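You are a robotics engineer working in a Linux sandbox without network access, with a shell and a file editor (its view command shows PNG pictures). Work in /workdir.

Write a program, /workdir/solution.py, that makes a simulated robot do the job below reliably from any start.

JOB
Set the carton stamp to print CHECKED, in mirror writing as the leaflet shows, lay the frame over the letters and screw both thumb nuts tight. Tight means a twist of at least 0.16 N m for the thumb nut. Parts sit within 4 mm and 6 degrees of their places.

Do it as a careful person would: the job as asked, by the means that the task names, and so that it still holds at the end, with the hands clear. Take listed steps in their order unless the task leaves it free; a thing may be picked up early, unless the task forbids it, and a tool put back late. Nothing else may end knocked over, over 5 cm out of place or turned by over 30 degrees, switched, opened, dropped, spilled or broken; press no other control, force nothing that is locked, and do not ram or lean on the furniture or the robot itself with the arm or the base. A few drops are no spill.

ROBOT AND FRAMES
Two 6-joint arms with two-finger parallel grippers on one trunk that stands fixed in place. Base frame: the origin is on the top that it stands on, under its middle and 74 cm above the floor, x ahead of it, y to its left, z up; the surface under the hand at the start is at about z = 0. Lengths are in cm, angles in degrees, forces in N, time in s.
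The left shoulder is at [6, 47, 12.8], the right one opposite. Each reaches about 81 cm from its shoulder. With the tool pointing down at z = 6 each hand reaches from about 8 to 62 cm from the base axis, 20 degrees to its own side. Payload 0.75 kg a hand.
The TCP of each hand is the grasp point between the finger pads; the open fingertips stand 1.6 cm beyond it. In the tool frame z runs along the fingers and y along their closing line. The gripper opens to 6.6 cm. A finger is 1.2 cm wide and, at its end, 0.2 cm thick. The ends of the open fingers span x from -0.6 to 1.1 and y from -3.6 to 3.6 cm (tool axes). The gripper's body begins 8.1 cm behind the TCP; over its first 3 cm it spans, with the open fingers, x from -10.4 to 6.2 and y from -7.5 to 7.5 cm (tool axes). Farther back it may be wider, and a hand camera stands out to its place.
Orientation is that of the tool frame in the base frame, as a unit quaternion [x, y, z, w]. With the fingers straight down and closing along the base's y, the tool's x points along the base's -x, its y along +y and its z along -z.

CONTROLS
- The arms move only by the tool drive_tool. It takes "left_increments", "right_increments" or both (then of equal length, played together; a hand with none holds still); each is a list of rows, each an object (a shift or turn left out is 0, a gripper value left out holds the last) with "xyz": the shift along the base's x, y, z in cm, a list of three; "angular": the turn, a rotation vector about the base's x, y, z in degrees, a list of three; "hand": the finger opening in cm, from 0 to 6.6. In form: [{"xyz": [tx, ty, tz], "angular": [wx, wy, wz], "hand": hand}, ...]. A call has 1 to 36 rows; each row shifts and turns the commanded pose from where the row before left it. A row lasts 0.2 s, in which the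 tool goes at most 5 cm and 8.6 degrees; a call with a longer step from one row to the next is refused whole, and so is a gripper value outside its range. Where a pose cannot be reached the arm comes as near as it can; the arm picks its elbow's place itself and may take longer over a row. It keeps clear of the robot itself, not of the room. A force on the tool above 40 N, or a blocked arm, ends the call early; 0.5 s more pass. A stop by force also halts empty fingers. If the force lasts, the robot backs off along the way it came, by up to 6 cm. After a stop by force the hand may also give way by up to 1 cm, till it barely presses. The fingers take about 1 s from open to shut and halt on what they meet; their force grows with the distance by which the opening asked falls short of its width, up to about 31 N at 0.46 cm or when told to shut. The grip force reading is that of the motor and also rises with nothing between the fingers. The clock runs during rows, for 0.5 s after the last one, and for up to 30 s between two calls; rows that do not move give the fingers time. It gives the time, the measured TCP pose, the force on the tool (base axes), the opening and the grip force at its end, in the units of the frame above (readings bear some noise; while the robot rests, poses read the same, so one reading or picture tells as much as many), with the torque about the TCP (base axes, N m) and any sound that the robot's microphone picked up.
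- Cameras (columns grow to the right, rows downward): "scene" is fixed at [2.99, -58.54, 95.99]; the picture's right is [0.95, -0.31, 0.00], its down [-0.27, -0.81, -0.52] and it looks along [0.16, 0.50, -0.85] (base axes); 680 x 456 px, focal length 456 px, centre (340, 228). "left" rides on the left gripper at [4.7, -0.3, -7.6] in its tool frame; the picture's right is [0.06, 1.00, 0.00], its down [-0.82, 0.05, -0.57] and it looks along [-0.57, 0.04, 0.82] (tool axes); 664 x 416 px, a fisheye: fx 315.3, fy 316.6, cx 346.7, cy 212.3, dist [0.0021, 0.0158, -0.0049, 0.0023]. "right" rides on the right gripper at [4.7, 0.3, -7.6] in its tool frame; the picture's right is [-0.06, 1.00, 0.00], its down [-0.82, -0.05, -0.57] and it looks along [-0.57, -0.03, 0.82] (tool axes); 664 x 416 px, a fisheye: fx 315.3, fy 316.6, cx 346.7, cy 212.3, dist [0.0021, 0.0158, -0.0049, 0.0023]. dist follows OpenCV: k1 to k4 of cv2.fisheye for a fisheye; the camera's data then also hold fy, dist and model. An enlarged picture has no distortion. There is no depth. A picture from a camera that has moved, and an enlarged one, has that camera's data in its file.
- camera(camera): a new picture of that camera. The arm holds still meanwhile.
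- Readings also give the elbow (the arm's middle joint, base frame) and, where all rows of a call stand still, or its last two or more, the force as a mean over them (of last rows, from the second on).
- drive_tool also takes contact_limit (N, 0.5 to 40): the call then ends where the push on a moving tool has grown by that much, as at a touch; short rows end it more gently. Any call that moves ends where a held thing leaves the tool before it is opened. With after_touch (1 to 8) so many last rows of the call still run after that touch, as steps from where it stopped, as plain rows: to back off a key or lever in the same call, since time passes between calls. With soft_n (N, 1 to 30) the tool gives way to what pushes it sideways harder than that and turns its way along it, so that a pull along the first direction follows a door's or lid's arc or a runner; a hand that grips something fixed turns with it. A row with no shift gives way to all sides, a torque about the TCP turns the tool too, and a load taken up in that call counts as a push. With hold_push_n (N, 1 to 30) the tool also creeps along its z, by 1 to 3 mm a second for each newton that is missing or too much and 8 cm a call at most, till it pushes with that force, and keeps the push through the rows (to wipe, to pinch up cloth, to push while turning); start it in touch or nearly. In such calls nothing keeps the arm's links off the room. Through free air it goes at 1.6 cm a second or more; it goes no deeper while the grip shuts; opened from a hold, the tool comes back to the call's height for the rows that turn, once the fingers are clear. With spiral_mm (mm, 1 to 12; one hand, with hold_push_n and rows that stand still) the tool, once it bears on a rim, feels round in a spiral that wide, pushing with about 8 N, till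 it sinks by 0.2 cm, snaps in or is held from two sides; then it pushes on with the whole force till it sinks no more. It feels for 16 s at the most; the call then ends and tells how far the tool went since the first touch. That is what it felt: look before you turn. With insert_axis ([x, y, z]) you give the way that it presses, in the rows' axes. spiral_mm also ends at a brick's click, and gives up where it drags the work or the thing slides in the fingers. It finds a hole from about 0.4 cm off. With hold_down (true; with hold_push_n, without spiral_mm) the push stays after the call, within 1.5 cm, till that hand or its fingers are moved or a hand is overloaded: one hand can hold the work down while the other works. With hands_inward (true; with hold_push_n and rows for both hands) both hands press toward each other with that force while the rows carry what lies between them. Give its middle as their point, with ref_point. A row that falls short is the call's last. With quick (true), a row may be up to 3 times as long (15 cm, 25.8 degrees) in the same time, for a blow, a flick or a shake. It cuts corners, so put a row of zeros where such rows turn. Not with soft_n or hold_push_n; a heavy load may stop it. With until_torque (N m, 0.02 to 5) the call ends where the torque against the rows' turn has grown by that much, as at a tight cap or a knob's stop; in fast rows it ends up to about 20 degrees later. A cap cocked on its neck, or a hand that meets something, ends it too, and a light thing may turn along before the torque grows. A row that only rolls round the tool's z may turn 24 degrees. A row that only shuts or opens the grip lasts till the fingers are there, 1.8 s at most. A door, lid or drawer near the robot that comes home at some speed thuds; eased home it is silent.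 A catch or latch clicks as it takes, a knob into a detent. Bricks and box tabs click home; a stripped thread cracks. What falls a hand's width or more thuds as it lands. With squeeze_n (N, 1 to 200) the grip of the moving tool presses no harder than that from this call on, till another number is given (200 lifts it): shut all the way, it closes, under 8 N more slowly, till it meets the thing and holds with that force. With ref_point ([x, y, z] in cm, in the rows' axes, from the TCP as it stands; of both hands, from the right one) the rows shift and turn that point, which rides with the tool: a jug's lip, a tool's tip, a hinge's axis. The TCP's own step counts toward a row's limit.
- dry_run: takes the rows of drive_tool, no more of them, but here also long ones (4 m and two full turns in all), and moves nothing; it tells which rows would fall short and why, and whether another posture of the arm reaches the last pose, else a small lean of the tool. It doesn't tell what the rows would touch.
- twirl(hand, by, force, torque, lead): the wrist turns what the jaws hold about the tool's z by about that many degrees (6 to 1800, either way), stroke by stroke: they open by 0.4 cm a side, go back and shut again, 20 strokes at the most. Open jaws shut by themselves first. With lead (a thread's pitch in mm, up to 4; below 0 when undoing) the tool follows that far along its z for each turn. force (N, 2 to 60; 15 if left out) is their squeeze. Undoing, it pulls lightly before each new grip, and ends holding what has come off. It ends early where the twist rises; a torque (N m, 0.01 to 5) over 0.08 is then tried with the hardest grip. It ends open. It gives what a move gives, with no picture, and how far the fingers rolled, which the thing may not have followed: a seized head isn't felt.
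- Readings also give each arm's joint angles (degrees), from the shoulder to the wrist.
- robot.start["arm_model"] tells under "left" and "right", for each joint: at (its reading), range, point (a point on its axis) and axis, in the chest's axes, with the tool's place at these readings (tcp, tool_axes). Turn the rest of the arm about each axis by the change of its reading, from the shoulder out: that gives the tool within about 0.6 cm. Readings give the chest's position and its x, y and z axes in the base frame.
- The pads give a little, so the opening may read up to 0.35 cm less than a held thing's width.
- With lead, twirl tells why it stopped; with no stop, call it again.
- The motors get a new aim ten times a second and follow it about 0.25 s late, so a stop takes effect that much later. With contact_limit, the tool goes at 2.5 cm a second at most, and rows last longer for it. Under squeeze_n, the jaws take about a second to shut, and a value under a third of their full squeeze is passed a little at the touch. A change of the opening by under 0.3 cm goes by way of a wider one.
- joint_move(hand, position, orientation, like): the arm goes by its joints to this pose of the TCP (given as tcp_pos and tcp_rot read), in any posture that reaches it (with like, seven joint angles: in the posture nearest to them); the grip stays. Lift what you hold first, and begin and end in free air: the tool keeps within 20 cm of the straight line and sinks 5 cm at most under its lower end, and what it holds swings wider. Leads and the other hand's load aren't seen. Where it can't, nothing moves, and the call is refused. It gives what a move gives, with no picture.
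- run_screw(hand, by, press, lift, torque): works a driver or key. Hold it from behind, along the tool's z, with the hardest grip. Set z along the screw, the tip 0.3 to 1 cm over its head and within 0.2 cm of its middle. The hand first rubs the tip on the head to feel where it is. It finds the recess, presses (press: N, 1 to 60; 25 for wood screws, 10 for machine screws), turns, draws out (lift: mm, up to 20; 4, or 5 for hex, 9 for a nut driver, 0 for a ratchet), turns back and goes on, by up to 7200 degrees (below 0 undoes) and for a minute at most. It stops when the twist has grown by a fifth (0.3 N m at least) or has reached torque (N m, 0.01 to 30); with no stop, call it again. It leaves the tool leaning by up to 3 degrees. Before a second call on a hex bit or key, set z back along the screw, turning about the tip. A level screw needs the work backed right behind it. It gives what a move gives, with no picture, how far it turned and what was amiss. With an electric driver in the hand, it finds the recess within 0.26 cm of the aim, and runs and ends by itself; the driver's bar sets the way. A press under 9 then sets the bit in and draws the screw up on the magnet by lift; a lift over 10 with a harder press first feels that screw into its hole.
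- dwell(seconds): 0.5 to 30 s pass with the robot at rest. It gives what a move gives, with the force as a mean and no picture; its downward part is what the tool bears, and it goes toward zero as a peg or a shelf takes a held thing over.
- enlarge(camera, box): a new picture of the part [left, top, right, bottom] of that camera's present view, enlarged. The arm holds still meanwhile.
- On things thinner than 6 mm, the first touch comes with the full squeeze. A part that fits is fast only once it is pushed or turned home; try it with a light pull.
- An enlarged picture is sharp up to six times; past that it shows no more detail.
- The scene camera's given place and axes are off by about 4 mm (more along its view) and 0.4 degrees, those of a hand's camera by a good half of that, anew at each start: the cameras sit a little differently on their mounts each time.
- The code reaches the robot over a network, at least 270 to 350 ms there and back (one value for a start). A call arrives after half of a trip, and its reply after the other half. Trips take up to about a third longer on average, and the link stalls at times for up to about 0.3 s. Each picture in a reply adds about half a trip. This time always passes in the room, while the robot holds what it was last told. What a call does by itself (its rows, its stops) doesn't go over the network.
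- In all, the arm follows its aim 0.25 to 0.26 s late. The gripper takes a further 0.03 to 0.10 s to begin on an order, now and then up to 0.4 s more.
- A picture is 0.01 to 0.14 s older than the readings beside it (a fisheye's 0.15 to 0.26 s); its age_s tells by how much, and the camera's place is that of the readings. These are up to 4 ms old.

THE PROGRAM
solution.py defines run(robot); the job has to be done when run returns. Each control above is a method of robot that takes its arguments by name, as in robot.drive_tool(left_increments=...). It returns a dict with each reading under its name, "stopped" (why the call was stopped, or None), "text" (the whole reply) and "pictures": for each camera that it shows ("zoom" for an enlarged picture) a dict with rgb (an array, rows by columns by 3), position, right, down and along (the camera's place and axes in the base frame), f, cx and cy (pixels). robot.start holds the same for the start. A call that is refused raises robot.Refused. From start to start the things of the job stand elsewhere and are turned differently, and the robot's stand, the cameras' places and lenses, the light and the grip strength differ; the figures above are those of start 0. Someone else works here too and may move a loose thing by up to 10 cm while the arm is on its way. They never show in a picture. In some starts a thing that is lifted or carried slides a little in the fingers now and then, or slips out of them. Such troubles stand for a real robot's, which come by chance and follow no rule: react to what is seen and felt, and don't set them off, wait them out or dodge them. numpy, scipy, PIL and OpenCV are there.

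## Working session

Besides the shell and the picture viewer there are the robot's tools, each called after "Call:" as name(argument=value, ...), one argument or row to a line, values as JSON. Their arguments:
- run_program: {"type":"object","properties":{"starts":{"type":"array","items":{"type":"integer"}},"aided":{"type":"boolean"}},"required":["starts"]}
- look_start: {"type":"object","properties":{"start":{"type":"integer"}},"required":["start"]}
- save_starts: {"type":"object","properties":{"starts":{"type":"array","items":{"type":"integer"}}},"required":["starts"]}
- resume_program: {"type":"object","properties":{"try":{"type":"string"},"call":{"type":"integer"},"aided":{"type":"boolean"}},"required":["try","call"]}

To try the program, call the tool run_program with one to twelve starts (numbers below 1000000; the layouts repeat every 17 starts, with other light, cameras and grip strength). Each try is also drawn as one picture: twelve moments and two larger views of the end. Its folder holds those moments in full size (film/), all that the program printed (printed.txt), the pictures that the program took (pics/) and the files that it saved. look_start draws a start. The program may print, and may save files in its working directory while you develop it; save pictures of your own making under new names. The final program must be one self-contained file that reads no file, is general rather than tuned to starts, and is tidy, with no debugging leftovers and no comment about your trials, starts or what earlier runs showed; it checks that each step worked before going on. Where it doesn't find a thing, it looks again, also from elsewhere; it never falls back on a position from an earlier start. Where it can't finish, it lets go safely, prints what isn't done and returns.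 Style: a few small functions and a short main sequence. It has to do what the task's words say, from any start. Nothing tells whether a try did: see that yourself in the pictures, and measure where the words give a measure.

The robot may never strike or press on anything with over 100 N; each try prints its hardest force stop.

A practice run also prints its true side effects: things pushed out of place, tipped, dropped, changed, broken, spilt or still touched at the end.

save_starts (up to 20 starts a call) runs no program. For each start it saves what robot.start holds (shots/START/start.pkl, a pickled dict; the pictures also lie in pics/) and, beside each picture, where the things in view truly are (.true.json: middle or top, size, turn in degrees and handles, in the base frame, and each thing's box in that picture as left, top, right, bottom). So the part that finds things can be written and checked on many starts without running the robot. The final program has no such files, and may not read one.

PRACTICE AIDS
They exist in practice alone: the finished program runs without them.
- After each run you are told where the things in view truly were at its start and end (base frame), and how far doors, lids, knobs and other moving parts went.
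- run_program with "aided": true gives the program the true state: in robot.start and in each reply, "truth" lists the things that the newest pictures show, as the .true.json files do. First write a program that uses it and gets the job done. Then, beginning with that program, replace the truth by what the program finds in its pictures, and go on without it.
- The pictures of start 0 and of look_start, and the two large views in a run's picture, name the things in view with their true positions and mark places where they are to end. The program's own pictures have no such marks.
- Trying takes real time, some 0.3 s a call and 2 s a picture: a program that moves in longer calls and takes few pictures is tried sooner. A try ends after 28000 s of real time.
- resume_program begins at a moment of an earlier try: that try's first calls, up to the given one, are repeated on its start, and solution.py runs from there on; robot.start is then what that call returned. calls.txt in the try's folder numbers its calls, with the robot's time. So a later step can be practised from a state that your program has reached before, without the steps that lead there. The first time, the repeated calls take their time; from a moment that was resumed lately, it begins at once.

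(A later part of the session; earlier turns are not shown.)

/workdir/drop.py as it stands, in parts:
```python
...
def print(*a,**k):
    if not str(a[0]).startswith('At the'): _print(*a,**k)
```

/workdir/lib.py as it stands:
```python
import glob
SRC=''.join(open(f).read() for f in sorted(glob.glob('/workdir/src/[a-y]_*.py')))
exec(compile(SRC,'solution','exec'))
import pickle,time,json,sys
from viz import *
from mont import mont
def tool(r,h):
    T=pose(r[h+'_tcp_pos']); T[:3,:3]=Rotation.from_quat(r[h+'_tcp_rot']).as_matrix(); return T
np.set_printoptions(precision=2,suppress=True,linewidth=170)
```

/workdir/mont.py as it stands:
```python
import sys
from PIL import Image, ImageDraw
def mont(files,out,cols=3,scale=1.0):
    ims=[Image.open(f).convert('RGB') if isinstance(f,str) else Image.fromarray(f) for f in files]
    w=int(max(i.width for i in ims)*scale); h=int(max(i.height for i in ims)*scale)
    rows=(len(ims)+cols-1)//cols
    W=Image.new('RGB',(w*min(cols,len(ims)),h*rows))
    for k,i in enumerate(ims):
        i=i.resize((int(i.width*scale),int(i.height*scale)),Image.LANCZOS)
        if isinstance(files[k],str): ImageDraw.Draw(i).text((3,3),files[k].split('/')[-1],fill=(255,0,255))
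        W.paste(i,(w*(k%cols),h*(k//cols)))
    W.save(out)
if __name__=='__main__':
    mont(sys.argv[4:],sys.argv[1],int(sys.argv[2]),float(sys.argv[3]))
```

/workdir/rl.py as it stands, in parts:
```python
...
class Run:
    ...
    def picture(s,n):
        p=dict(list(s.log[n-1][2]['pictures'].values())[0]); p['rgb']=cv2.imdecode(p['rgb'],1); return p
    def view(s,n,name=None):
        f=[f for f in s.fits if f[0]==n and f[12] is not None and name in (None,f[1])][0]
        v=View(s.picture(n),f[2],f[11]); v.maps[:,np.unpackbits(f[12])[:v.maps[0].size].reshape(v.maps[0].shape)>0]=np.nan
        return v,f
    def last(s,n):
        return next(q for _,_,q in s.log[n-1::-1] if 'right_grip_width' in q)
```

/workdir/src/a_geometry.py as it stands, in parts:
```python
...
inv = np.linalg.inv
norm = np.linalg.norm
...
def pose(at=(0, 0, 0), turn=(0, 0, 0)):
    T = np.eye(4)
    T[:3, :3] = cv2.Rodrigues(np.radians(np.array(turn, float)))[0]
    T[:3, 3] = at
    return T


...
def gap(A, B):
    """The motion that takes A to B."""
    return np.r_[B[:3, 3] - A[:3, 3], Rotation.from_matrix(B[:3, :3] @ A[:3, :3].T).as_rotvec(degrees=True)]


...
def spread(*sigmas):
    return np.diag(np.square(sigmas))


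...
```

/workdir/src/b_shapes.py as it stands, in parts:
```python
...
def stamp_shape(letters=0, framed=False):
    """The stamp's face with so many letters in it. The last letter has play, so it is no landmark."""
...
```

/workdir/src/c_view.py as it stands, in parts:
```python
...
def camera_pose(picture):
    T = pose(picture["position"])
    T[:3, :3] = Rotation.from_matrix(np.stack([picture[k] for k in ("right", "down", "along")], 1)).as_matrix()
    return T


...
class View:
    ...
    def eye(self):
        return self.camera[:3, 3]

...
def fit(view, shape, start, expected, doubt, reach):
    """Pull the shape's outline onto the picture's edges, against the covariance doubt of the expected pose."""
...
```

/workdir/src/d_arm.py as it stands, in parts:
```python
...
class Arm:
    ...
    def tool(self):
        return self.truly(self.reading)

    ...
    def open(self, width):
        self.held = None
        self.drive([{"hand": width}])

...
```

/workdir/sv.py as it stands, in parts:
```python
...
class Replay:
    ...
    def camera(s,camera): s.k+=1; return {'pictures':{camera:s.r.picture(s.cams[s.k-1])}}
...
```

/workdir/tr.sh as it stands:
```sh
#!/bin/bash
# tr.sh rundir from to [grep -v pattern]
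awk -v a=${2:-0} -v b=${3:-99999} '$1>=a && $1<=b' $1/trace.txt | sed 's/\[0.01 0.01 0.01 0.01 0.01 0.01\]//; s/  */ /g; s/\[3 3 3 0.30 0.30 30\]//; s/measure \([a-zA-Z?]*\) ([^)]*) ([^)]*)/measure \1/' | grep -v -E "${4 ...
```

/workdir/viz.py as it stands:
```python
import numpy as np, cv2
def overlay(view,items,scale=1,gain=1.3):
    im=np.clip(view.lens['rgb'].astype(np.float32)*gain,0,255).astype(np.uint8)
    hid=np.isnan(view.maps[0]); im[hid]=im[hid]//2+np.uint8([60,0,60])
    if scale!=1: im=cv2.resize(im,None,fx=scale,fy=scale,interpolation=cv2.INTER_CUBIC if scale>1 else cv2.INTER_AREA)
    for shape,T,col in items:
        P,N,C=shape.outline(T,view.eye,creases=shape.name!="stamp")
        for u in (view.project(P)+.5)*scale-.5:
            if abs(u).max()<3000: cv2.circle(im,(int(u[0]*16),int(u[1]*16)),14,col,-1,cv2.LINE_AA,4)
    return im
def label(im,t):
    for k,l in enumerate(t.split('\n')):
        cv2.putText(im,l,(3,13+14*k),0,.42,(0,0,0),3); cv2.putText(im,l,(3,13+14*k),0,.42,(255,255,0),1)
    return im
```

```bash
cd /workdir; cat rl.py; python3 - <<'E'
import pickle
for d,cs in (('runs/016_start20',(610,612,615)),('runs/016_start30',(237,240,243,247))):
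    st,log,F=pickle.load(open(d+'/log.pkl','rb'))
    for c in cs:
        n,kw,r=log[c-1]
        print(d,c,n,{k:(v if not isinstance(v,list) else len(v)) for k,v in kw.items()}); print(r['text'][:1100]); print(list(r.keys()))
E
```

```text
from lib import *
class Run:
    def __init__(s,d):
        s.d=d; s.start,s.log,s.fits=pickle.load(open(d+'/log.pkl','rb'))
    def picture(s,n):
        p=dict(list(s.log[n-1][2]['pictures'].values())[0]); p['rgb']=cv2.imdecode(p['rgb'],1); return p
    def view(s,n,name=None):
        f=[f for f in s.fits if f[0]==n and f[12] is not None and name in (None,f[1])][0]
        v=View(s.picture(n),f[2],f[11]); v.maps[:,np.unpackbits(f[12])[:v.maps[0].size].reshape(v.maps[0].shape)>0]=np.nan
        return v,f
    def last(s,n):
        return next(q for _,_,q in s.log[n-1::-1] if 'right_grip_width' in q)
runs/016_start20 610 drive_tool {'right_increments': 2, 'contact_limit': 20}
time_s: 1207.8
left_tcp_pos: [23.69, 41.52, 27.13]
left_tcp_rot: [0.013, 1.0, -0.01, -0.018]
left_contact_force: [0.2, -0.2, -0.4]
left_moment: [0.0, -0.03, 0.01]
left_grip_width: 3.28
left_finger_force: 0.1
left_joint angles: [15.4, -31.1, 0.0, 110.5, 1.7, 102.3, 14.3]
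left_elbow: [-4.25, 49.72, 41.58]
right_tcp_pos: [14.07, -34.23, 3.64]
right_tcp_rot: [-0.139, 0.982, -0.041, -0.123]
right_contact_force: [1.5, -0.3, 1.5]
right_moment: [-0.06, 0.02, 0.06]
right_grip_width: 3.79
right_finger_force: 0.1
right_joint angles: [50.0, -15.6, 0.0, 148.4, 6.7, 61.2, 29.8]
right_elbow: [4.36, -48.66, 43.07]
right hand out of reach, approached as far as the arm can: row 1 (row 1: the arm would meet the robot's body; short by 0.4 cm and 0.0 degrees)
right joints allow a turn about the tool's z of: [0.0, -100.0]
chest position: [-0.0, 0.01, 12.81]
chest axes: [[1.0, 0.0, 0.0], [0.0, 1.0, 0.0], [0.0, 0.0, 1.0]]
['stopped', 'text', 'time_s', 'left_tcp_pos', 'left_tcp_rot', 'left_contact_force', 'left_moment', 'left_grip_width', 'left_finger_force', 'left_joint angles', 'left_elbow', 'right_tcp_pos', 'right_tcp_rot', 'right_contact_force', 'right_moment', 'right_grip_width', 'right_finger_force', 'right_joint angles', 'right_elbow', 'right hand out of reach, approached as far as the arm can', "right joints allow a turn about the tool's z of", 'chest position', 'chest axes', 'pictures']
runs/016_start20 612 drive_tool {'right_increments': 1, 'contact_limit': 20}
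time_s: 1209.8
left_tcp_pos: [23.69, 41.52, 27.13]
left_tcp_rot: [0.013, 1.0, -0.01, -0.018]
left_contact_force: [-0.8, 0.0, -0.2]
left_moment: [0.02, 0.03, 0.0]
left_grip_width: 3.28
left_finger_force: 0.2
left_joint angles: [15.4, -31.1, 0.0, 110.5, 1.7, 102.3, 14.3]
left_elbow: [-4.25, 49.72, 41.58]
right_tcp_pos: [14.04, -34.25, 3.61]
right_tcp_rot: [-0.139, 0.982, -0.041, -0.123]
right_contact_force: [0.5, -0.3, 1.3]
right_moment: [-0.06, 0.03, 0.02]
right_grip_width: 3.79
right_finger_force: 0.0
right_joint angles: [50.0, -15.6, 0.0, 148.4, 6.8, 61.1, 29.8]
right_elbow: [4.36, -48.66, 43.07]
right hand out of reach, approached as far as the arm can: row 1 (row 1: the arm would meet the robot's body; short by 1.9 cm and 0.0 degrees)
right joints allow a turn about the tool's z of: [0.0, -100.0]
chest position: [-0.0, 0.01, 12.81]
chest axes: [[1.0, 0.0, 0.0], [0.0, 1.0, 0.0], [0.0, 0.0, 1.0]]
['stopped', 'text', 'time_s', 'left_tcp_pos', 'left_tcp_rot', 'left_contact_force', 'left_moment', 'left_grip_width', 'left_finger_force', 'left_joint angles', 'left_elbow', 'right_tcp_pos', 'right_tcp_rot', 'right_contact_force', 'right_moment', 'right_grip_width', 'right_finger_force', 'right_joint angles', 'right_elbow', 'right hand out of reach, approached as far as the arm can', "right joints allow a turn about the tool's z of", 'chest position', 'chest axes', 'pictures']
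runs/016_start20 615 drive_tool {'right_increments': 1, 'contact_limit': 20}
time_s: 1212.8
left_tcp_pos: [23.69, 41.52, 27.13]
left_tcp_rot: [0.013, 1.0, -0.01, -0.018]
left_contact_force: [0.3, -0.3, -0.2]
left_moment: [-0.01, -0.01, 0.02]
left_grip_width: 3.28
left_finger_force: 0.0
left_joint angles: [15.4, -31.1, 0.0, 110.5, 1.7, 102.3, 14.3]
left_elbow: [-4.25, 49.72, 41.58]
right_tcp_pos: [14.0, -34.26, 3.57]
right_tcp_rot: [-0.139, 0.982, -0.042, -0.123]
right_contact_force: [0.4, -0.2, 0.8]
right_moment: [-0.02, 0.01, 0.03]
right_grip_width: 3.79
right_finger_force: 0.1
right_joint angles: [50.0, -15.6, 0.0, 148.5, 6.8, 61.1, 29.8]
right_elbow: [4.36, -48.66, 43.07]
right hand out of reach, approached as far as the arm can: row 1 (row 1: the arm would meet the robot's body; short by 1.6 cm and 0.0 degrees)
right joints allow a turn about the tool's z of: [0.0, -100.0]
chest position: [-0.0, 0.01, 12.81]
chest axes: [[1.0, 0.0, 0.0], [0.0, 1.0, 0.0], [0.0, 0.0, 1.0]]
['stopped', 'text', 'time_s', 'left_tcp_pos', 'left_tcp_rot', 'left_contact_force', 'left_moment', 'left_grip_width', 'left_finger_force', 'left_joint angles', 'left_elbow', 'right_tcp_pos', 'right_tcp_rot', 'right_contact_force', 'right_moment', 'right_grip_width', 'right_finger_force', 'right_joint angles', 'right_elbow', 'right hand out of reach, approached as far as the arm can', "right joints allow a turn about the tool's z of", 'chest position', 'chest axes', 'pictures']
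runs/016_start30 237 drive_tool {'right_increments': 2, 'contact_limit': 20}
time_s: 427.1
left_tcp_pos: [23.48, 42.23, 26.44]
left_tcp_rot: [0.007, 1.0, 0.011, 0.013]
left_contact_force: [-0.9, -0.3, -0.1]
left_moment: [0.03, 0.03, -0.05]
left_grip_width: 6.57
left_finger_force: 0.0
left_joint angles: [17.2, -33.9, 0.0, 113.6, -1.7, 99.2, 16.1]
left_elbow: [-5.27, 50.39, 40.87]
right_tcp_pos: [0.89, 12.52, 7.53]
right_tcp_rot: [-0.615, 0.782, 0.06, 0.077]
right_contact_force: [0.2, 0.2, 1.5]
right_moment: [-0.07, 0.01, 0.01]
right_grip_width: 4.18
right_finger_force: 0.1
right_joint angles: [96.2, 47.4, 0.0, 45.7, -3.8, 76.5, 20.3]
right_elbow: [3.51, -20.91, 28.71]
right hand out of reach, approached as far as the arm can: row 1 (row 1: the arm would meet the robot's body; short by 1.1 cm and 0.0 degrees)
right joints allow a turn about the tool's z of: [150.0, -150.0]
chest position: [0.01, -0.01, 12.81]
chest axes: [[1.0, 0.0, 0.0], [0.0, 1.0, 0.0], [0.0, 0.0, 1.0]]
['stopped', 'text', 'time_s', 'left_tcp_pos', 'left_tcp_rot', 'left_contact_force', 'left_moment', 'left_grip_width', 'left_finger_force', 'left_joint angles', 'left_elbow', 'right_tcp_pos', 'right_tcp_rot', 'right_contact_force', 'right_moment', 'right_grip_width', 'right_finger_force', 'right_joint angles', 'right_elbow', 'right hand out of reach, approached as far as the arm can', "right joints allow a turn about the tool's z of", 'chest position', 'chest axes', 'pictures']
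runs/016_start30 240 drive_tool {'right_increments': 1, 'contact_limit': 20}
time_s: 430.4
left_tcp_pos: [23.5, 42.21, 26.47]
left_tcp_rot: [0.007, 1.0, 0.011, 0.014]
left_contact_force: [-0.6, 0.0, -0.1]
left_moment: [0.0, 0.02, -0.01]
left_grip_width: 6.57
left_finger_force: 0.1
left_joint angles: [17.2, -33.9, 0.0, 113.5, -1.7, 99.2, 16.1]
left_elbow: [-5.27, 50.39, 40.87]
right_tcp_pos: [0.93, 12.49, 7.45]
right_tcp_rot: [-0.616, 0.782, 0.06, 0.076]
right_contact_force: [-0.5, -0.2, 0.7]
right_moment: [-0.05, -0.03, -0.01]
right_grip_width: 4.18
right_finger_force: 0.0
right_joint angles: [96.1, 47.4, 0.0, 45.8, -3.8, 76.4, 20.3]
right_elbow: [3.51, -20.91, 28.71]
right hand out of reach, approached as far as the arm can: row 1 (row 1: the arm would meet the robot's body; short by 2.0 cm and 1.0 degrees)
right joints allow a turn about the tool's z of: [150.0, -150.0]
chest position: [0.01, -0.01, 12.81]
chest axes: [[1.0, 0.0, 0.0], [0.0, 1.0, 0.0], [0.0, 0.0, 1.0]]
['stopped', 'text', 'time_s', 'left_tcp_pos', 'left_tcp_rot', 'left_contact_force', 'left_moment', 'left_grip_width', 'left_finger_force', 'left_joint angles', 'left_elbow', 'right_tcp_pos', 'right_tcp_rot', 'right_contact_force', 'right_moment', 'right_grip_width', 'right_finger_force', 'right_joint angles', 'right_elbow', 'right hand out of reach, approached as far as the arm can', "right joints allow a turn about the tool's z of", 'chest position', 'chest axes', 'pictures']
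runs/016_start30 243 drive_tool {'right_increments': 3}
time_s: 433.4
left_tcp_pos: [23.51, 42.21, 26.49]
left_tcp_rot: [0.007, 1.0, 0.011, 0.014]
left_contact_force: [-0.9, -0.4, -1.1]
left_moment: [-0.03, 0.02, -0.04]
left_grip_width: 6.57
left_finger_force: 0.1
left_joint angles: [17.2, -33.8, 0.0, 113.5, -1.7, 99.2, 16.1]
left_elbow: [-5.27, 50.39, 40.87]
right_tcp_pos: [0.95, 12.46, 7.37]
right_tcp_rot: [-0.616, 0.782, 0.059, 0.075]
right_contact_force: [0.5, -0.2, 0.1]
right_moment: [-0.05, -0.04, 0.0]
right_grip_width: 4.18
right_finger_force: 0.2
right_joint angles: [96.1, 47.5, 0.0, 45.8, -3.8, 76.4, 20.3]
right_elbow: [3.51, -20.91, 28.71]
right hand out of reach, approached as far as the arm can: row 1 (row 1: the arm would meet the robot's body; short by 1.6 cm and 0.0 degrees)
right joints allow a turn about the tool's z of: [150.0, -150.0]
chest position: [0.01, -0.01, 12.81]
chest axes: [[1.0, 0.0, 0.0], [0.0, 1.0, 0.0], [0.0, 0.0, 1.0]]
['stopped', 'text', 'time_s', 'left_tcp_pos', 'left_tcp_rot', 'left_contact_force', 'left_moment', 'left_grip_width', 'left_finger_force', 'left_joint angles', 'left_elbow', 'right_tcp_pos', 'right_tcp_rot', 'right_contact_force', 'right_moment', 'right_grip_width', 'right_finger_force', 'right_joint angles', 'right_elbow', 'right hand out of reach, approached as far as the arm can', "right joints allow a turn about the tool's z of", 'chest position', 'chest axes', 'pictures']
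runs/016_start30 247 drive_tool {'right_increments': 3}
time_s: 438.0
left_tcp_pos: [23.52, 42.2, 26.5]
left_tcp_rot: [0.007, 1.0, 0.011, 0.015]
left_contact_force: [0.1, 0.5, -0.5]
left_moment: [-0.02, 0.0, 0.02]
left_grip_width: 6.57
left_finger_force: 0.0
left_joint angles: [17.2, -33.8, 0.0, 113.5, -1.8, 99.2, 16.1]
left_elbow: [-5.27, 50.39, 40.87]
right_tcp_pos: [0.98, 12.44, 7.27]
right_tcp_rot: [-0.615, 0.783, 0.058, 0.076]
right_contact_force: [1.0, -0.4, 0.5]
right_moment: [-0.04, -0.02, -0.01]
right_grip_width: 4.18
right_finger_force: 0.0
right_joint angles: [96.1, 47.5, 0.0, 45.9, -3.8, 76.4, 20.3]
right_elbow: [3.51, -20.91, 28.71]
right hand out of reach, approached as far as the arm can: row 1 (row 1: the arm would meet the robot's body; short by 1.5 cm and 0.0 degrees)
right joints allow a turn about the tool's z of: [150.0, -150.0]
chest position: [0.01, -0.01, 12.81]
chest axes: [[1.0, 0.0, 0.0], [0.0, 1.0, 0.0], [0.0, 0.0, 1.0]]
['stopped', 'text', 'time_s', 'left_tcp_pos', 'left_tcp_rot', 'left_contact_force', 'left_moment', 'left_grip_width', 'left_finger_force', 'left_joint angles', 'left_elbow', 'right_tcp_pos', 'right_tcp_rot', 'right_contact_force', 'right_moment', 'right_grip_width', 'right_finger_force', 'right_joint angles', 'right_elbow', 'right hand out of reach, approached as far as the arm can', "right joints allow a turn about the tool's z of", 'chest position', 'chest axes', 'pictures']
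```

```bash
cd /workdir; grep -l dry_run *.py; for f in $(grep -l dry_run *.py); do grep -n dry_run $f | cut -c1-200; done; grep -rh -i "row.*short\|falls short\|would" runs/00*/printed.txt | head -8 | cut -c1-400
```

```text
{'stopped': None, 'text': 'right hand would fall short: row 1 (row 1: the arm is stretched; short by 28.1 cm and 0.0 degrees; no clear posture reaches the last pose from here)', 'right hand would fall short': 'row 1 (row 1: the arm is stretched; short by 28.1 cm and 0.0 degrees; no clear posture reaches the last pose from here)', 'truth': [{'name': 'letter d block', 'centre': [15.1, 21.1, 1.3], 's
```

```bash
cd /workdir; grep -n '! \(set_letter\|lay_frame\|screw_nut\)' runs/016_start27/trace.txt | cut -c1-120 | head -4; n=$(grep '! screw_nut' runs/016_start27/trace.txt | head -1 | awk '{print $1}'); ./tr.sh runs/016_start27 $((n-45)) $((n+12)) 'recognise|read_letter' 250
```

```text
100:  93  161.3 ! set_letter the E has turned too far in the fingers
609: 641 1182.2 ! screw_nut the nut does not sit in its place
643: 703 1301.6 ! screw_nut no nut is to be seen within reach
675: 766 1435.4 ! screw_nut no nut is to be seen within reach
 596 1118.0 measure nut (22.62 -21.08 0.56 y0.3 t0.0)  = (22.61 -21.07 0.57 y-1.0 t0.0) #596 sh0.94 e [ 0.11 0.09 0.05 1.35 -1.03 -2.36]
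 596 1118.0 inspect right nut(22.32 -20.63 0.61 y0.3 t2.1) = None #596
 596 1118.0 < approach = Pick(3.17 right hand(-0.43 0.00 1.23 y-0.0 t165.0) True) 
 598 1130.0 move right (21.45 -21.05 4.50 y-1.0 t165.0) 0.15 = None n2 miss [ 0. 0.04 0.14 -0.08 0.07 -0.48] F [0.2, -0.2, 0.1]
 599 1130.0 measure nut (22.49 -21.05 0.44 y-1.0 t0.0)  = (22.50 -21.04 0.43 y8.8 t0.0) #599 sh0.95 e [ 0.12 0.07 0.05 1.3 -1.1 -2.36]
 599 1130.0 inspect right nut(22.61 -21.07 0.57 y-1.0 t0.0) = None #599
 602 1134.6 move right (22.07 -21.10 1.66 y8.8 t165.0) 0.10 = None n3 miss [-0.01 0.07 -0.01 0.06 0.45 -0.38] F [-2.4, -0.9, 4.3]
 603 1136.0 close right = None w 2.33
 605 1137.5 measure_held right = None #605 sh0.91 grip [ 0.1 0.02 1.36 0.08 -16.26 0.51]
 608 1144.0 move right (29.57 -0.35 15.17 y10.5 t163.7) 0.50 = None n1 miss [-0.08 -0.27 -0.43 -0.69 0.13 -0.24] F [0.6, -0.1, 0.9]
 609 1144.0 measure_held right = None #609 sh0.93 grip [ 0.09 0.02 1.39 -0.03 -16.26 0.51]
 609 1144.0 measure stamp (30.03 -10.24 9.10 y-90.1 t0.0) [0.02 0.02 0.02 0.10 0.10 0.10] 1.00 = (30.03 -10.24 9.10 y-90.0 t0.0) #609 sh0.89 e [-0.07 0.25 -0.05 1.14 -1.21 -2.47]
 609 1144.0 observe right = (-10.36 -0.05 5.16 y100.4 t0.8) [-10.36 -0.05 5.16 0.83 0.38 100.39]
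 610 1147.2 move right (29.57 -0.35 13.51 y10.5 t163.7) 0.30 = None n1 miss [ 0.06 -0.04 -0.09 0.31 -0.03 0.12] F [-0.4, 0.8, 1.2]
 612 1149.2 move right (29.57 -0.35 12.81 y10.5 t163.7) 0.09 = None n2 miss [ 0.08 -0.03 0.15 0.24 -0.05 -0.12] F [0.2, 1.1, 0.0]
 613 1149.2 measure_held right = None #613 sh0.94 grip [ 0.09 0.02 1.39 -0.11 -15.93 0.52]
 613 1149.2 measure stamp (30.03 -10.24 9.10 y-90.0 t0.0) [0.02 0.02 0.02 0.10 0.10 0.10] 1.00 = (30.03 -10.24 9.10 y-90.0 t0.0) #613 sh0.89 e [-0.04 0.25 -0.03 1.12 -1.13 -2.43]
 613 1149.2 observe right = (-10.04 -0.24 2.28 y100.1 t0.4) [-10.04 -0.24 2.28 0.2 -0.35 100.07]
 619 1156.7 move right (29.57 -0.36 12.81 y10.5 t164.1) 0.09 = None n6 miss [ 0.12 -0.08 0.04 0.02 0.12 -0.05] F [-1.3, -0.5, -0.4]
 620 1156.7 measure_held right = None #620 sh0.93 grip [ 0.1 0.02 1.38 -0.27 -15.72 0.52]
 620 1156.7 measure stamp (30.03 -10.24 9.10 y-90.0 t0.0) [0.02 0.02 0.02 0.10 0.10 0.10] 1.00 = (30.03 -10.24 9.10 y-90.0 t0.0) #620 sh0.89 e [-0.04 0.24 -0.02 1.12 -1.12 -2.41]
 620 1156.7 observe right = (-10.10 -0.25 2.34 y100.0 t0.4) [-10.1 -0.25 2.34 0.23 -0.4 100. ]
 626 1163.9 move right (29.57 -0.36 12.80 y10.5 t164.3) 0.09 = None n6 miss [ 0.15 0.01 0.14 0.24 -0.34 -0.39] F [-1.0, -0.9, -1.8]
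 627 1163.9 measure_held right = None #627 sh0.94 grip [ 0.12 0.02 1.35 -0.5 -15.76 0.51]
 627 1163.9 measure stamp (30.03 -10.24 9.10 y-90.0 t0.0) [0.02 0.02 0.02 0.10 0.10 0.10] 1.00 = (30.03 -10.24 9.10 y-90.0 t0.0) #627 sh0.87 e [-0.04 0.24 -0.01 1.12 -1.1 -2.39]
 627 1163.9 observe right = (-10.02 -0.29 2.29 y100.4 t0.5) [-10.02 -0.29 2.29 -0.51 0.11 100.4 ]
 631 1169.3 move right (29.57 -0.37 12.77 y10.4 t164.2) 0.09 = None n4 miss [ 0.08 -0.02 0.14 0.17 -0.04 -0.07] F [1.6, 2.1, -0.9]
 632 1169.3 measure_held right = None #632 sh0.94 grip [ 0.11 0.02 1.36 -0.47 -15.42 0.53]
 632 1169.3 measure stamp (30.03 -10.24 9.10 y-90.0 t0.0) [0.02 0.02 0.02 0.10 0.10 0.10] 1.00 = (30.03 -10.24 9.10 y-90.0 t0.0) #632 sh0.89 e [-0.04 0.24 -0.01 1.12 -1.09 -2.37]
 632 1169.3 observe right = (-10.03 -0.23 2.29 y100.0 t0.3) [-10.03 -0.23 2.29 0.25 -0.28 99.99]
 633 1173.7 press right 4 12 = None tool (29.47 -0.39 12.15 y10.3 t163.7) F [1.2, 2.1, 2.8] | 
 634 1173.7 measure_held right = None #634 sh0.93 grip [ 0.12 0.01 1.33 -0.45 -15.24 0.57]
 634 1173.7 measure stamp (30.03 -10.24 9.10 y-90.0 t0.0) [0.02 0.02 0.02 0.10 0.10 0.10] 1.00 = (30.03 -10.24 9.10 y-90.0 t0.0) #634 sh0.89 e [-0.04 0.24 -0. 1.12 -1.08 -2.35]
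 634 1173.7 observe right = (-10.00 -0.24 1.79 y100.1 t1.3) [-10. -0.24 1.79 1.49 -0.25 100.07]
 637 1178.5 SOUND ['heard: thud, thud']
 638 1180.0 SOUND ['heard: thud']
 640 1182.2 move right (29.79 -0.24 12.84 y25.0 t180.0) 0.30 = None n3 miss [-0.25 0.06 0.01 0.06 -0. -0.1 ] F [0.3, -0.3, 1.7]
 641 1182.2 measure stamp (30.03 -10.24 9.10 y-90.0 t0.0) [0.02 0.02 0.02 0.10 0.10 0.10] 1.00 = (30.03 -10.23 9.10 y-90.0 t0.0) #641 sh0.63 e [-0.04 0.27 -0.02 1.13 -1.15 -2.3 ]
 641 1182.2 ! check the nut does not sit in its place
 641 1182.2 ! screw_nut the nut does not sit in its place
 641 1182.2 > recover (-9.95 0.00 1.00 y0.0 t0.0)
 648 1198.2 < recover = None 
 648 1198.2 > screw_nut nut (-9.95 0.00 1.00 y0.0 t0.0)
 648 1198.2 > find nut (-9.95 0.00 1.00 y0.0 t0.0)
```

```bash
cd /workdir; cat vw.py; python3 vw.py runs/016_start27 3 0.55 627 632 634 641 | tail -3
```

```text
# vw.py rundir cols scale call call ... : pictures with the fits made on them
from lib import *
start,log,FITS=pickle.load(open(sys.argv[1]+'/log.pkl','rb'))
SH={**BLOCKS,'nut':NUT,'frame':FRAME,'stamp':stamp_shape(),'word':stamp_shape(7)}
def picture(n):
    p=dict(list(log[n-1][2]['pictures'].values())[0]); p['rgb']=cv2.imdecode(p['rgb'],1); return p
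ims=[]; sc=float(sys.argv[3])
for a in sys.argv[4:]:
    n=int(a.rstrip('r')); p=picture(n); fs=[f for f in FITS if f[0]==n]
    im=np.clip(p['rgb']*1.25,0,255).astype(np.uint8); im=cv2.resize(im,None,fx=sc,fy=sc,interpolation=cv2.INTER_AREA); t=str(n)
    for f in ([] if a.endswith('r') else fs[-6:]):
        P,N,C=(stamp_shape(*f[13]) if len(f)>13 and f[13] else SH[f[1]]).outline(f[3],f[2][:3,3],creases=f[1]!='stamp')
        for u in (project(p,f[2],P)+.5)*sc-.5:
            if abs(u).max()<3000: cv2.circle(im,(int(u[0]*16),int(u[1]*16)),12,(255,0,0) if f[1] not in('stamp','word') else (0,255,0),-1,cv2.LINE_AA,4)
        t+=' %s %.2f/%.2f'%(f[1],f[4],f[5])
    ims.append(label(im,t))
mont(ims,'/workdir/v/a.png',int(sys.argv[2]))
```

View /workdir/v/a.png

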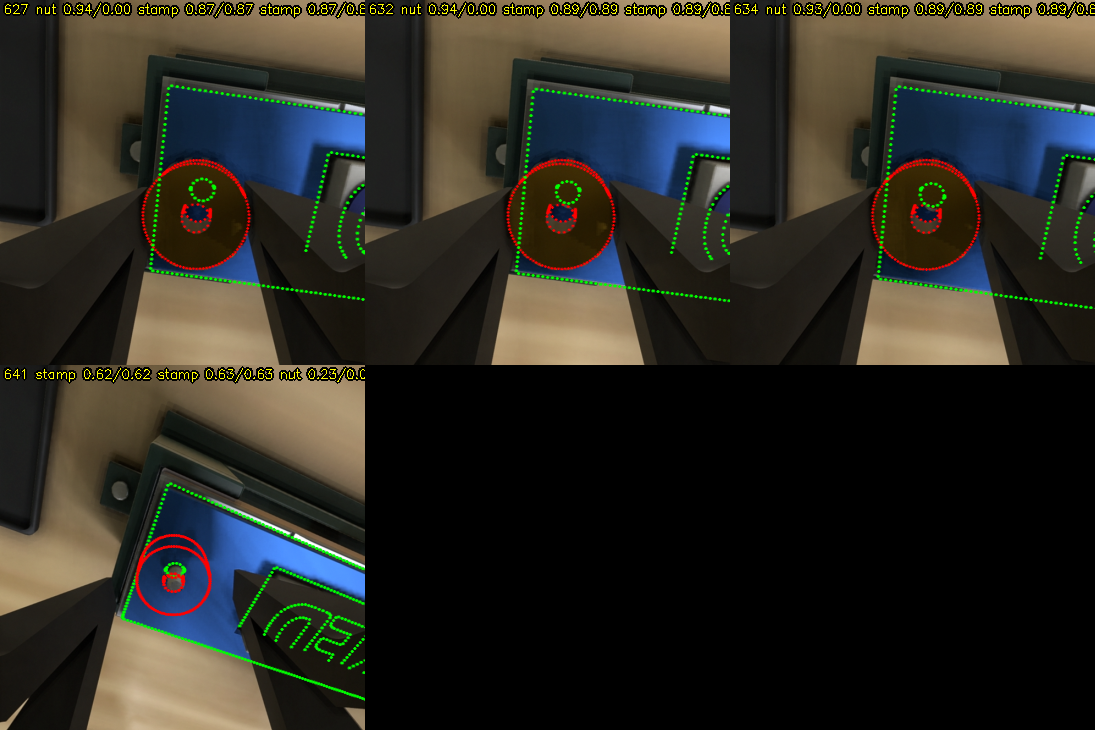

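```bash
cd /workdir; cat > calls.py <<'E'
import sys,pickle,numpy as np
np.set_printoptions(precision=2,suppress=True,linewidth=200)
st,log,F=pickle.load(open(sys.argv[1]+'/log.pkl','rb')); side=sys.argv[4] if sys.argv[4:] else 'right'
for c in range(int(sys.argv[2]),int(sys.argv[3])+1):
    n,kw,r=log[c-1]; rows=kw.get(side+'_increments',[])
    s=np.sum([q.get('xyz',[0,0,0]) for q in rows]or[[0,0,0]],0); a=np.sum([q.get('angular',[0,0,0]) for q in rows]or[[0,0,0]],0)
    h=[q['hand'] for q in rows if 'hand' in q]
    print(c,n[:5],len(rows),s if s.any() else '',a.round(1) if a.any() else '',h or '',{k:v for k,v in kw.items() if 'incr' not in k and k not in('box','camera','insert_axis')} or '','->',r.get('time_s',''),r.get(side+'_tcp_pos',''),r.get(side+'_contact_force',''),r.get(side+'_grip_width',''),r.get('stopped') or '', np.array(list(r['pictures'].values())[0]['position']) if n in('enlarge','camera') else '')
E
python3 calls.py runs/016_start27 610 638
```

```text
610 drive 2 [ 0.04 -0.39 -2.06] [-0.8  0.1 -0.4]  {'contact_limit': 20} -> 1147.2 [29.57, -0.56, 13.65] [-0.4, 0.8, 1.2] 2.33  
611 drive 1 [ 0.05 -0.04 -0.79] [ 0.3 -0.   0.1]   -> 1148.2 [29.53, -0.55, 12.78] [0.8, 0.4, 0.2] 2.33  
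612 drive 1 [ 0.09 -0.05  0.08] [ 0.1  0.1 -0.1]   -> 1149.2 [29.54, -0.57, 12.7] [0.2, 1.1, 0.0] 2.33  
613 enlar 0     ->      [32.03 -0.08 21.23]
614 drive 1 [ 0.24 -0.1   0.13] [ 0.1  0.4 -0.1]   -> 1151.5 [29.81, -0.76, 12.61] [0.7, 0.8, -0.3] 2.33  
615 drive 1 [-0.19  0.16  0.23] [ 0.2 -0.1 -0. ]   -> 1152.7 [29.81, -0.79, 12.73] [-0.7, -1.6, -1.0] 2.33  
616 drive 1 [-0.19  0.19  0.11] [ 0.4 -0.2  0.1]   -> 1153.7 [29.7, -0.69, 12.74] [-1.4, -3.0, -1.1] 2.33  
617 drive 1 [-0.08  0.09  0.1 ] [ 0.1 -0.3  0.1]   -> 1154.7 [29.53, -0.44, 12.8] [0.5, 0.6, -0.2] 2.33  
618 drive 1 [ 0.09 -0.16  0.04] [-0.2  0.2  0. ]   -> 1155.7 [29.49, -0.52, 12.79] [-0.2, 0.7, 0.1] 2.33  
619 drive 1 [ 0.13 -0.08  0.05] [-0.   0.1  0.1]   -> 1156.7 [29.5, -0.52, 12.79] [-1.3, -0.5, -0.4] 2.33  
620 enlar 0     ->      [32.04 -0.04 21.27]
621 drive 1 [ 0.26 -0.15  0.06] [ 0.1  0.4 -0. ]   -> 1158.8 [29.87, -0.86, 12.76] [-0.2, -2.8, -1.6] 2.33  
622 drive 1 [-0.26  0.26  0.06] [ 0.4 -0.3 -0. ]   -> 1159.8 [29.88, -0.72, 12.84] [1.2, 0.6, 1.0] 2.33  
623 drive 1 [-0.27  0.12 -0.02] [ 0.1 -0.1  0.1]   -> 1160.9 [29.54, -0.54, 12.86] [-0.7, -2.7, -1.3] 2.33  
624 drive 1 [ 0.07 -0.06 -0.04] [ 0.1 -0.1  0.1]   -> 1161.9 [29.57, -0.41, 12.79] [0.8, 2.2, -0.7] 2.33  
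625 drive 1 [ 0.04 -0.19  0.03] [-0.2  0.3  0. ]   -> 1162.9 [29.49, -0.68, 12.59] [0.6, -0.1, -0.9] 2.33  
626 drive 1 [0.12 0.08 0.23] [0.4 0.1 0.1]   -> 1163.9 [29.46, -0.61, 12.68] [-1.0, -0.9, -1.8] 2.33  
627 enlar 0     ->      [32.12 -0.11 21.16]
628 drive 1 [ 0.28 -0.07  0.1 ] [ 0.3 -0.3 -0.4]   -> 1166.2 [29.88, -0.6, 12.74] [1.4, 3.4, 0.4] 2.33  
629 drive 1 [-0.28 -0.01  0.05] [-0.2 -0.2  0. ]   -> 1167.2 [29.86, -0.65, 12.67] [1.6, 3.2, 0.2] 2.33  
630 drive 1 [-0.26  0.04  0.12] [0.  0.1 0. ]   -> 1168.3 [29.54, -0.52, 12.64] [2.3, 4.3, -1.1] 2.33  
631 drive 1 [ 0.06 -0.09  0.15] [ 0.   0.1 -0.1]   -> 1169.3 [29.52, -0.59, 12.65] [1.6, 2.1, -0.9] 2.33  
632 enlar 0     ->      [32.12 -0.15 21.17]
633 drive 12    {'hold_push_n': 4} -> 1173.7 [29.51, -0.63, 12.16] [1.2, 2.1, 2.8] 2.33  
634 enlar 0     ->      [32.02 -0.32 20.66]
635 drive 1   [3.8]  -> 1176.1 [29.5, -0.66, 12.14] [0.0, 2.0, 0.5] 3.84  
636 drive 2 [0. 0. 2.] [-0. -0.  0.]   -> 1177.3 [29.45, -0.76, 13.33] [-0.3, -0.3, -1.0] 3.84  
637 drive 1   [3.8]  -> 1178.5 [29.45, -0.74, 13.39] [0.1, 0.4, -1.5] 3.84  
638 drive 3 [ 0.4   0.23 -0.53] [-5.5 15.3 14.3]   -> 1180.0 [29.68, -0.48, 13.89] [-2.3, -4.2, -0.6] 3.84  
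```

```bash
cd /workdir; cat lib.py | head -30; cat > t22.py <<'E'
from rl import *
import sys
np.set_printoptions(precision=2,suppress=True,linewidth=200)
for d in sys.argv[1:]:
    R=Run(d)
    def rd(r,side):
        T=pose(r[side+'_tcp_pos']); T[:3,:3]=Rotation.from_quat(r[side+'_tcp_rot']).as_matrix(); return T
    out={'left':[],'right':[]}
    for n,(name,kw,r) in enumerate(R.log):
        if name in('enlarge','camera'):
            side=kw['camera']; M=inv(rd(R.start,side))@camera_pose(R.start['pictures'][side])
            T=rd(R.last(n),side); P=camera_pose(list(r['pictures'].values())[0])@inv(M)
            out[side].append(np.r_[n+1,name=='enlarge',gap(np.eye(4),inv(T)@P),gap(T,P)[:3]])
    for s in out:
        a=np.array(out[s]); print(d,s,len(a),'median',np.median(a[:,2:],0),'mad',np.median(abs(a[:,2:]-np.median(a[:,2:],0)),0))
    if len(sys.argv)==2: print(np.array(out['right'])[-260:-200:3]); print([k for k in r])
E
python3 t22.py runs/016_start27; python3 t22.py runs/016_start2[0248] runs/016_start3?
```

```text
import glob
SRC=''.join(open(f).read() for f in sorted(glob.glob('/workdir/src/[a-y]_*.py')))
exec(compile(SRC,'solution','exec'))
import pickle,time,json,sys
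from viz import *
from mont import mont
def tool(r,h):
    T=pose(r[h+'_tcp_pos']); T[:3,:3]=Rotation.from_quat(r[h+'_tcp_rot']).as_matrix(); return T
np.set_printoptions(precision=2,suppress=True,linewidth=170)
runs/016_start27 left 129 median [ 0.01  0.03  0.02 -0.01 -0.04 -0.04  0.03 -0.02 -0.02] mad [0.02 0.03 0.02 0.05 0.04 0.06 0.04 0.03 0.02]
runs/016_start27 right 190 median [-0.09 -0.01 -0.01  0.03  0.05  0.02 -0.02  0.07  0.02] mad [0.05 0.04 0.02 0.04 0.05 0.05 0.04 0.07 0.02]
[]
['stopped', 'text', 'time_s', 'left_tcp_pos', 'left_tcp_rot', 'left_contact_force', 'left_moment', 'left_grip_width', 'left_finger_force', 'left_joint angles', 'left_elbow', 'right_tcp_pos', 'right_tcp_rot', 'right_contact_force', 'right_moment', 'right_grip_width', 'right_finger_force', 'right_joint angles', 'right_elbow', "left joints allow a turn about the tool's z of", 'chest position', 'chest axes', 'pictures']
runs/016_start20 left 31 median [ 0.   -0.01 -0.    0.05 -0.07 -0.   -0.02 -0.01  0.  ] mad [0.03 0.02 0.02 0.03 0.03 0.03 0.02 0.02 0.02]
runs/016_start20 right 124 median [-0.01 -0.06 -0.01  0.01  0.02  0.    0.06  0.02  0.  ] mad [0.02 0.03 0.02 0.05 0.04 0.04 0.03 0.02 0.02]
runs/016_start22 left 22 median [-0.02  0.01  0.03  0.06 -0.15  0.08 -0.04 -0.05 -0.03] mad [0.06 0.03 0.03 0.07 0.03 0.05 0.02 0.04 0.03]
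runs/016_start22 right 126 median [-0.02 -0.09 -0.02 -0.06 -0.15 -0.04  0.06  0.05  0.02] mad [0.03 0.02 0.02 0.07 0.05 0.04 0.04 0.03 0.02]
runs/016_start24 left 53 median [ 0.02 -0.04  0.01 -0.03  0.06  0.05 -0.03  0.02 -0.01] mad [0.02 0.03 0.02 0.05 0.06 0.05 0.02 0.04 0.02]
runs/016_start24 right 222 median [ 0.07  0.07  0.02  0.06  0.07 -0.04 -0.   -0.1  -0.02] mad [0.04 0.04 0.02 0.08 0.06 0.04 0.05 0.05 0.02]
runs/016_start28 left 67 median [ 0.05 -0.02 -0.02  0.01  0.02  0.01 -0.01  0.06  0.02] mad [0.03 0.02 0.02 0.05 0.04 0.04 0.02 0.02 0.02]
runs/016_start28 right 88 median [ 0.06  0.08 -0.01 -0.05 -0.07 -0.06 -0.07 -0.08  0.01] mad [0.02 0.02 0.02 0.04 0.03 0.03 0.02 0.02 0.02]
runs/016_start30 left 49 median [-0.    0.06 -0.   -0.   -0.04 -0.03  0.06 -0.01  0.  ] mad [0.02 0.02 0.02 0.04 0.04 0.04 0.02 0.03 0.02]
runs/016_start30 right 22 median [-0.07  0.01  0.02  0.04 -0.06 -0.07  0.01  0.08 -0.01] mad [0.01 0.01 0.01 0.06 0.05 0.04 0.01 0.02 0.02]
runs/016_start32 left 36 median [ 0.02  0.01  0.    0.03 -0.03  0.04  0.01 -0.01 -0.  ] mad [0.02 0.02 0.03 0.05 0.05 0.04 0.03 0.03 0.03]
runs/016_start32 right 225 median [ 0.01 -0.09  0.   -0.02  0.02 -0.07 -0.05  0.08  0.  ] mad [0.03 0.02 0.02 0.05 0.05 0.04 0.03 0.03 0.02]
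```

```bash
cd /workdir; cat > t23.py <<'E'
from rl import *
import sys
D=[]
for d in sys.argv[1:]:
    R=Run(d); prev=None; seen=set()
    for f in R.fits:
        n=f[0]
        if f[1]!='stamp' or n in seen or f[12] is None or R.log[n-1][0]!='enlarge' or f[4]<0.7: continue
        seen.add(n); side=R.log[n-1][1]['camera']
        v,f=R.view(n,'stamp'); sh=stamp_shape(*f[13])
        g=fit(v,sh,f[3],f[3],spread(1,1,1,3,3,3),0.2)
        M=inv(tool(R.start,side))@camera_pose(R.start['pictures'][side])
        S=f[3].copy(); S[:3,3]=0; S=pose(turn=(0,0,-90))
        vis=S@inv(g.pose)@v.camera@inv(M); cam=camera_pose(R.picture(n))@inv(M); tcp=tool(R.last(n),side)
        j=np.array(R.last(n)[side+'_joint angles'])
        cur=(n,vis,cam,tcp,f[13])
        if prev and n-prev[0]<9 and norm(gap(prev[3],tcp)[:3])<0.5 and prev[4]==f[13] and norm(gap(prev[3],tcp)[3:])<2:
            D.append([gap(prev[k],cur[k])[:3] for k in (1,2,3)])
        prev=cur
D=np.array(D); print(len(D))
mad=lambda a:1.48*np.median(abs(a),0)
print('vis-cam',mad(D[:,0]-D[:,1]),'vis-tcp',mad(D[:,0]-D[:,2]),'cam-tcp',mad(D[:,1]-D[:,2]),'vis',mad(D[:,0]))
E
python3 t23.py runs/016_start2[0257] | cat; python3 - <<'E'
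import pickle,numpy as np
np.set_printoptions(precision=3,suppress=True)
st,log,F=pickle.load(open('/workdir/runs/016_start27/log.pkl','rb'))
print([ (r['left_tcp_pos']) for n,k,r in log[600:640] if 'left_tcp_pos' in r])
E
```

```text
63
vis-cam [0.02 0.02 0.02] vis-tcp [0.02 0.03 0.02] cam-tcp [0.03 0.02 0.02] vis [0.08 0.17 0.17]
[[23.62, 42.36, 27.28], [23.62, 42.36, 27.28], [23.62, 42.36, 27.28], [23.62, 42.36, 27.28], [23.62, 42.36, 27.28], [23.62, 42.36, 27.28], [23.62, 42.36, 27.28], [23.62, 42.36, 27.28], [23.62, 42.36, 27.28], [23.62, 42.36, 27.28], [23.62, 42.36, 27.28], [23.62, 42.36, 27.28], [23.62, 42.36, 27.28], [23.62, 42.36, 27.28], [23.62, 42.36, 27.28], [23.62, 42.36, 27.28], [23.62, 42.36, 27.28], [23.62, 42.36, 27.28], [23.62, 42.36, 27.28], [23.62, 42.36, 27.28], [23.62, 42.36, 27.28], [23.62, 42.36, 27.28], [23.62, 42.36, 27.28], [23.62, 42.36, 27.28], [23.62, 42.36, 27.28], [23.62, 42.36, 27.28], [23.62, 42.36, 27.28], [23.62, 42.36, 27.28], [23.62, 42.36, 27.28], [23.62, 42.36, 27.28], [23.62, 42.36, 27.28], [23.62, 42.36, 27.28], [23.62, 42.36, 27.28]]
```

```bash
cd /workdir; cat > t24.py <<'E'
from rl import *
import sys
A=[]
for d in sys.argv[1:]:
    R=Run(d); out={'left':[],'right':[]}
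    for n,(name,kw,r) in enumerate(R.log):
        if name in('enlarge','camera'):
            side=kw['camera']; M=inv(tool(R.start,side))@camera_pose(R.start['pictures'][side])
            T=tool(R.last(n),side); P=camera_pose(list(r['pictures'].values())[0])@inv(M)
            k=n-1
            while R.log[k][0]!='drive_tool': k-=1
            rows=R.log[k][1].get(side+'_increments',[{}])
            out[side].append(np.r_[norm(rows[-1].get('xyz',[0])),norm(rows[-1].get('angular',[0])),gap(np.eye(4),inv(T)@P)])
    for s in out:
        a=np.array(out[s]); a[:,2:]-=np.median(a[:,2:],0); A.append(a)
A=np.concatenate(A)
for lo,hi in((0,.3),(.3,1),(1,2.1),(2.1,5)):
    a=A[(A[:,0]>=lo)&(A[:,0]<hi)]; print(lo,hi,len(a),np.percentile(norm(a[:,2:5],axis=1),[50,90,99,100]),np.percentile(norm(a[:,5:],axis=1),[50,90,99,100]))
E
python3 t24.py runs/016_start* | cat; grep -n '! \(set_letter\|lay_frame\|screw_nut\)' runs/016_start32/trace.txt | cut -c1-120 | head -4; n=$(grep '! screw_nut' runs/016_start32/trace.txt | head -1 | awk '{print $1}'); ./tr.sh runs/016_start32 $((n-30)) $((n+75)) 'recognise|read_letter|measure' 200
```

```text
0 0.3 449 [0.05 0.1  0.14 0.2 ] [0.09 0.17 0.36 0.42]
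0.3 1 285 [0.06 0.11 0.18 0.38] [0.11 0.24 0.42 0.52]
1 2.1 497 [0.07 0.13 0.2  0.28] [0.1  0.18 0.39 0.45]
2.1 5 284 [0.09 0.14 0.22 0.25] [0.15 0.27 0.42 0.57]
111: 108  214.2 ! set_letter the E is not where it was seen
613: 628 1267.5 ! screw_nut the nut does not sit in its place
633: 646 1319.0 ! screw_nut something is in the hand's way
762: 851 1838.6 ! screw_nut the nut does not get tight
 603 1203.9 move right (25.00 -5.93 12.60 y90.0 t163.5) 0.09 = None n6 miss [ 0.01 0.07 0.03 -0.18 -0.05 0.07] F [0.5, 1.4, -1.3]
 604 1203.9 observe right = (-9.93 -0.11 2.43 y40.1 t0.3) [-9.93 -0.11 2.43 -0.3 0.04 40.06]
 605 1208.3 press right 4 12 = None tool (25.11 -5.85 12.25 y90.1 t162.2) F [0.7, 0.1, 2.6] | 
 606 1208.3 observe right = (-10.07 0.05 2.09 y39.9 t1.0) [-10.07 0.05 2.09 0.6 0.85 39.86]
 608 1220.7 observe right = (-10.04 0.05 1.64 y40.3 t0.3) [-10.04 0.05 1.64 0.26 0.02 40.33]
 615 1237.9 move right (25.08 -5.45 12.69 y24.5 t180.0) 0.30 = None n4 miss [-0.15 0.01 -0.01 0.24 0.17 -0.01] F [0.4, 2.4, 0.7]
 616 1237.9 check right nut(-10.04 0.05 1.64 y40.3 t0.3) (-9.95 0.00 1.00 y0.0 t0.0) [0.30 0.30 0.90 8 8 180] = None #616 sh0.94 miss [-0. 0.1 0.62 -0.18 0.04 -0.03]
 621 1245.1 move right (25.13 -5.55 12.17 y24.6 t180.0) 0.10 = None n5 miss [ 0.07 0.01 0.07 0.04 -0.12 0.11] F [1.3, 1.2, -0.5]
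 622 1247.0 close right 12 = None w 2.41
 623 1255.3 roll right 288 8 0.10 = None tool (24.91 -5.07 12.70 y97.0 t177.3) j6 141 w 2.39 twist 0.02 F [1.9, 4.3, 2.3]
 627 1267.5 move right (25.13 -5.55 12.67 y24.6 t180.0) 0.30 = None n3 miss [ 0.17 0.02 0.04 0.2 0.15 -0.19] F [1.5, 3.7, 0.7]
 628 1267.5 ! check the nut does not sit in its place
 628 1267.5 ! screw_nut the nut does not sit in its place
 628 1267.5 > recover (-9.95 0.00 1.00 y0.0 t0.0)
 635 1282.6 < recover = None 
 635 1282.6 > screw_nut nut (-9.95 0.00 1.00 y0.0 t0.0)
 635 1282.6 > find nut (-9.95 0.00 1.00 y0.0 t0.0)
 635 1282.6 < find = nut(21.52 0.99 0.37 y0.1 t2.0) 
 635 1282.6 > approach nut(21.52 0.99 0.37 y0.1 t2.0) (-9.95 0.00 1.00 y0.0 t0.0)
 639 1306.2 move left (21.11 2.74 8.48 y99.9 t166.8) 0.80 = None n1 miss [-0.24 0.37 -0.68 0.52 0.42 0.3 ] F [0.9, -0.9, 0.8]
 640 1306.2 inspect left nut(21.52 0.99 0.37 y0.1 t2.0) = None #640
 640 1306.2 < approach = Pick(3.63 left hand(-0.04 0.24 1.28 y100.0 t165.0) True) 
 643 1315.2 move left (21.04 1.22 4.61 y105.0 t165.0) 0.15 = None n3 miss [ 0.05 -0.09 0.16 0.12 -0.02 -0.1 ] F [-0.5, 1.8, 0.6]
 644 1315.2 inspect left nut(21.29 0.28 0.63 y5.0 t0.0) = None #644
 646 1319.0 ! move something is in the hand's way
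 646 1319.0 ! screw_nut something is in the hand's way
 646 1319.0 > recover (-9.95 0.00 1.00 y0.0 t0.0)
 654 1331.3 < recover = None 
 654 1331.3 > screw_nut nut (-9.95 0.00 1.00 y0.0 t0.0)
 654 1331.3 > find nut (-9.95 0.00 1.00 y0.0 t0.0)
 654 1331.3 < find = nut(21.29 0.32 0.62 y5.8 t0.0) 
 654 1331.3 > approach nut(21.29 0.32 0.62 y5.8 t0.0) (-9.95 0.00 1.00 y0.0 t0.0)
 658 1351.8 move left (20.73 2.29 8.67 y105.8 t165.0) 0.80 = None n2 miss [-0.06 -0.22 -0.17 0.33 0.11 -0.05] F [0.2, 0.8, -0.1]
 659 1351.8 inspect left nut(21.29 0.32 0.62 y5.8 t0.0) = None #659
 659 1351.8 < approach = Pick(1.94 left hand(-0.04 0.24 1.28 y100.0 t165.0) True) 
 663 1361.5 move left (21.06 0.74 4.60 y103.7 t165.0) 0.15 = None n4 miss [ 0.04 -0.14 0.13 -0.02 -0.28 -0.12] F [1.0, -3.0, -1.5]
 664 1361.5 inspect left nut(21.29 -0.20 0.61 y3.7 t0.0) = None #664
 670 1370.0 move left (21.27 0.08 1.90 y103.7 t165.0) 0.10 = None n6 miss [-0.01 0.11 -0.07 0.06 0.12 -0.25] F [0.1, -1.3, 2.3]
 671 1371.4 close left = None w 2.43
 676 1379.3 move left (25.02 -5.40 15.19 y89.5 t165.5) 0.50 = None n1 miss [ 0.13 0.09 -0.51 0.5 -0.15 0.06] F [0.1, -0.6, 0.9]
 677 1379.3 observe left = (-10.23 0.32 5.26 y79.1 t0.8) [-10.23 0.32 5.26 -0.39 -0.83 79.08]
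 678 1382.0 move left (24.92 -5.48 13.55 y89.4 t165.7) 0.30 = None n1 miss [-0.1 -0.01 -0.04 0.26 0.09 0.05] F [0.0, 0.6, 0.6]
 679 1383.1 move left (24.92 -5.48 12.85 y89.4 t165.7) 0.09 = None n1 miss [ 0.04 -0.04 0.03 -0.25 -0.07 -0.01] F [0.0, -1.2, 0.3]
 680 1383.1 observe left = (-10.02 -0.01 2.44 y79.8 t0.3) [-10.02 -0.01 2.44 0.1 -0.3 79.84]
 681 1387.3 press left 4 12 = None tool (24.90 -5.53 11.48 y89.3 t166.0) F [-0.8, 2.0, 2.7] | 
 682 1387.3 observe left = (-9.94 0.02 1.02 y79.8 t0.5) [-9.94 0.02 1.02 0.55 -0.02 79.85]
 690 1407.5 move right (24.93 -5.67 12.07 y24.5 t180.0) 0.30 = None n2 miss [ 0.05 0.02 0.2 0.06 0.03 -0.19] F [0.0, 0.0, 0.4]
 691 1407.5 check right nut(-9.94 0.02 1.02 y79.8 t0.5) (-9.95 0.00 1.00 y0.0 t0.0) [0.30 0.30 0.90 8 8 180] = None #691 sh0.93 miss [ 0.01 0.1 0.08 -0.67 -0.82 0.03]
 692 1409.6 move right (25.02 -5.68 11.63 y24.5 t180.0) 0.10 = None n1 miss [-0.04 0.04 -0.08 0.06 -0.07 -0.18] F [0.9, -0.6, 1.0]
 693 1411.5 close right 12 = None w 2.36
 694 1424.0 roll right 288 8 0.10 = None tool (25.05 -5.61 11.41 y96.9 t178.1) j6 141 w 2.36 twist 0.07 F [0.4, 1.0, 5.4]
 698 1436.2 move right (25.02 -5.68 12.13 y24.5 t180.0) 0.30 = None n3 miss [ 0.08 0.01 -0.05 0.48 0.01 -0.37] F [1.9, 3.3, -0.1]
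 699 1436.2 check right nut(-9.94 0.10 1.08 y0.0 t1.1) (-9.95 0.00 1.00 y0.0 t0.0) [0.30 0.30 0.90 8 8 180] = None #699 sh0.94 miss [-0.06 0.16 0.04 -0.81 -0.71 0.01]
```

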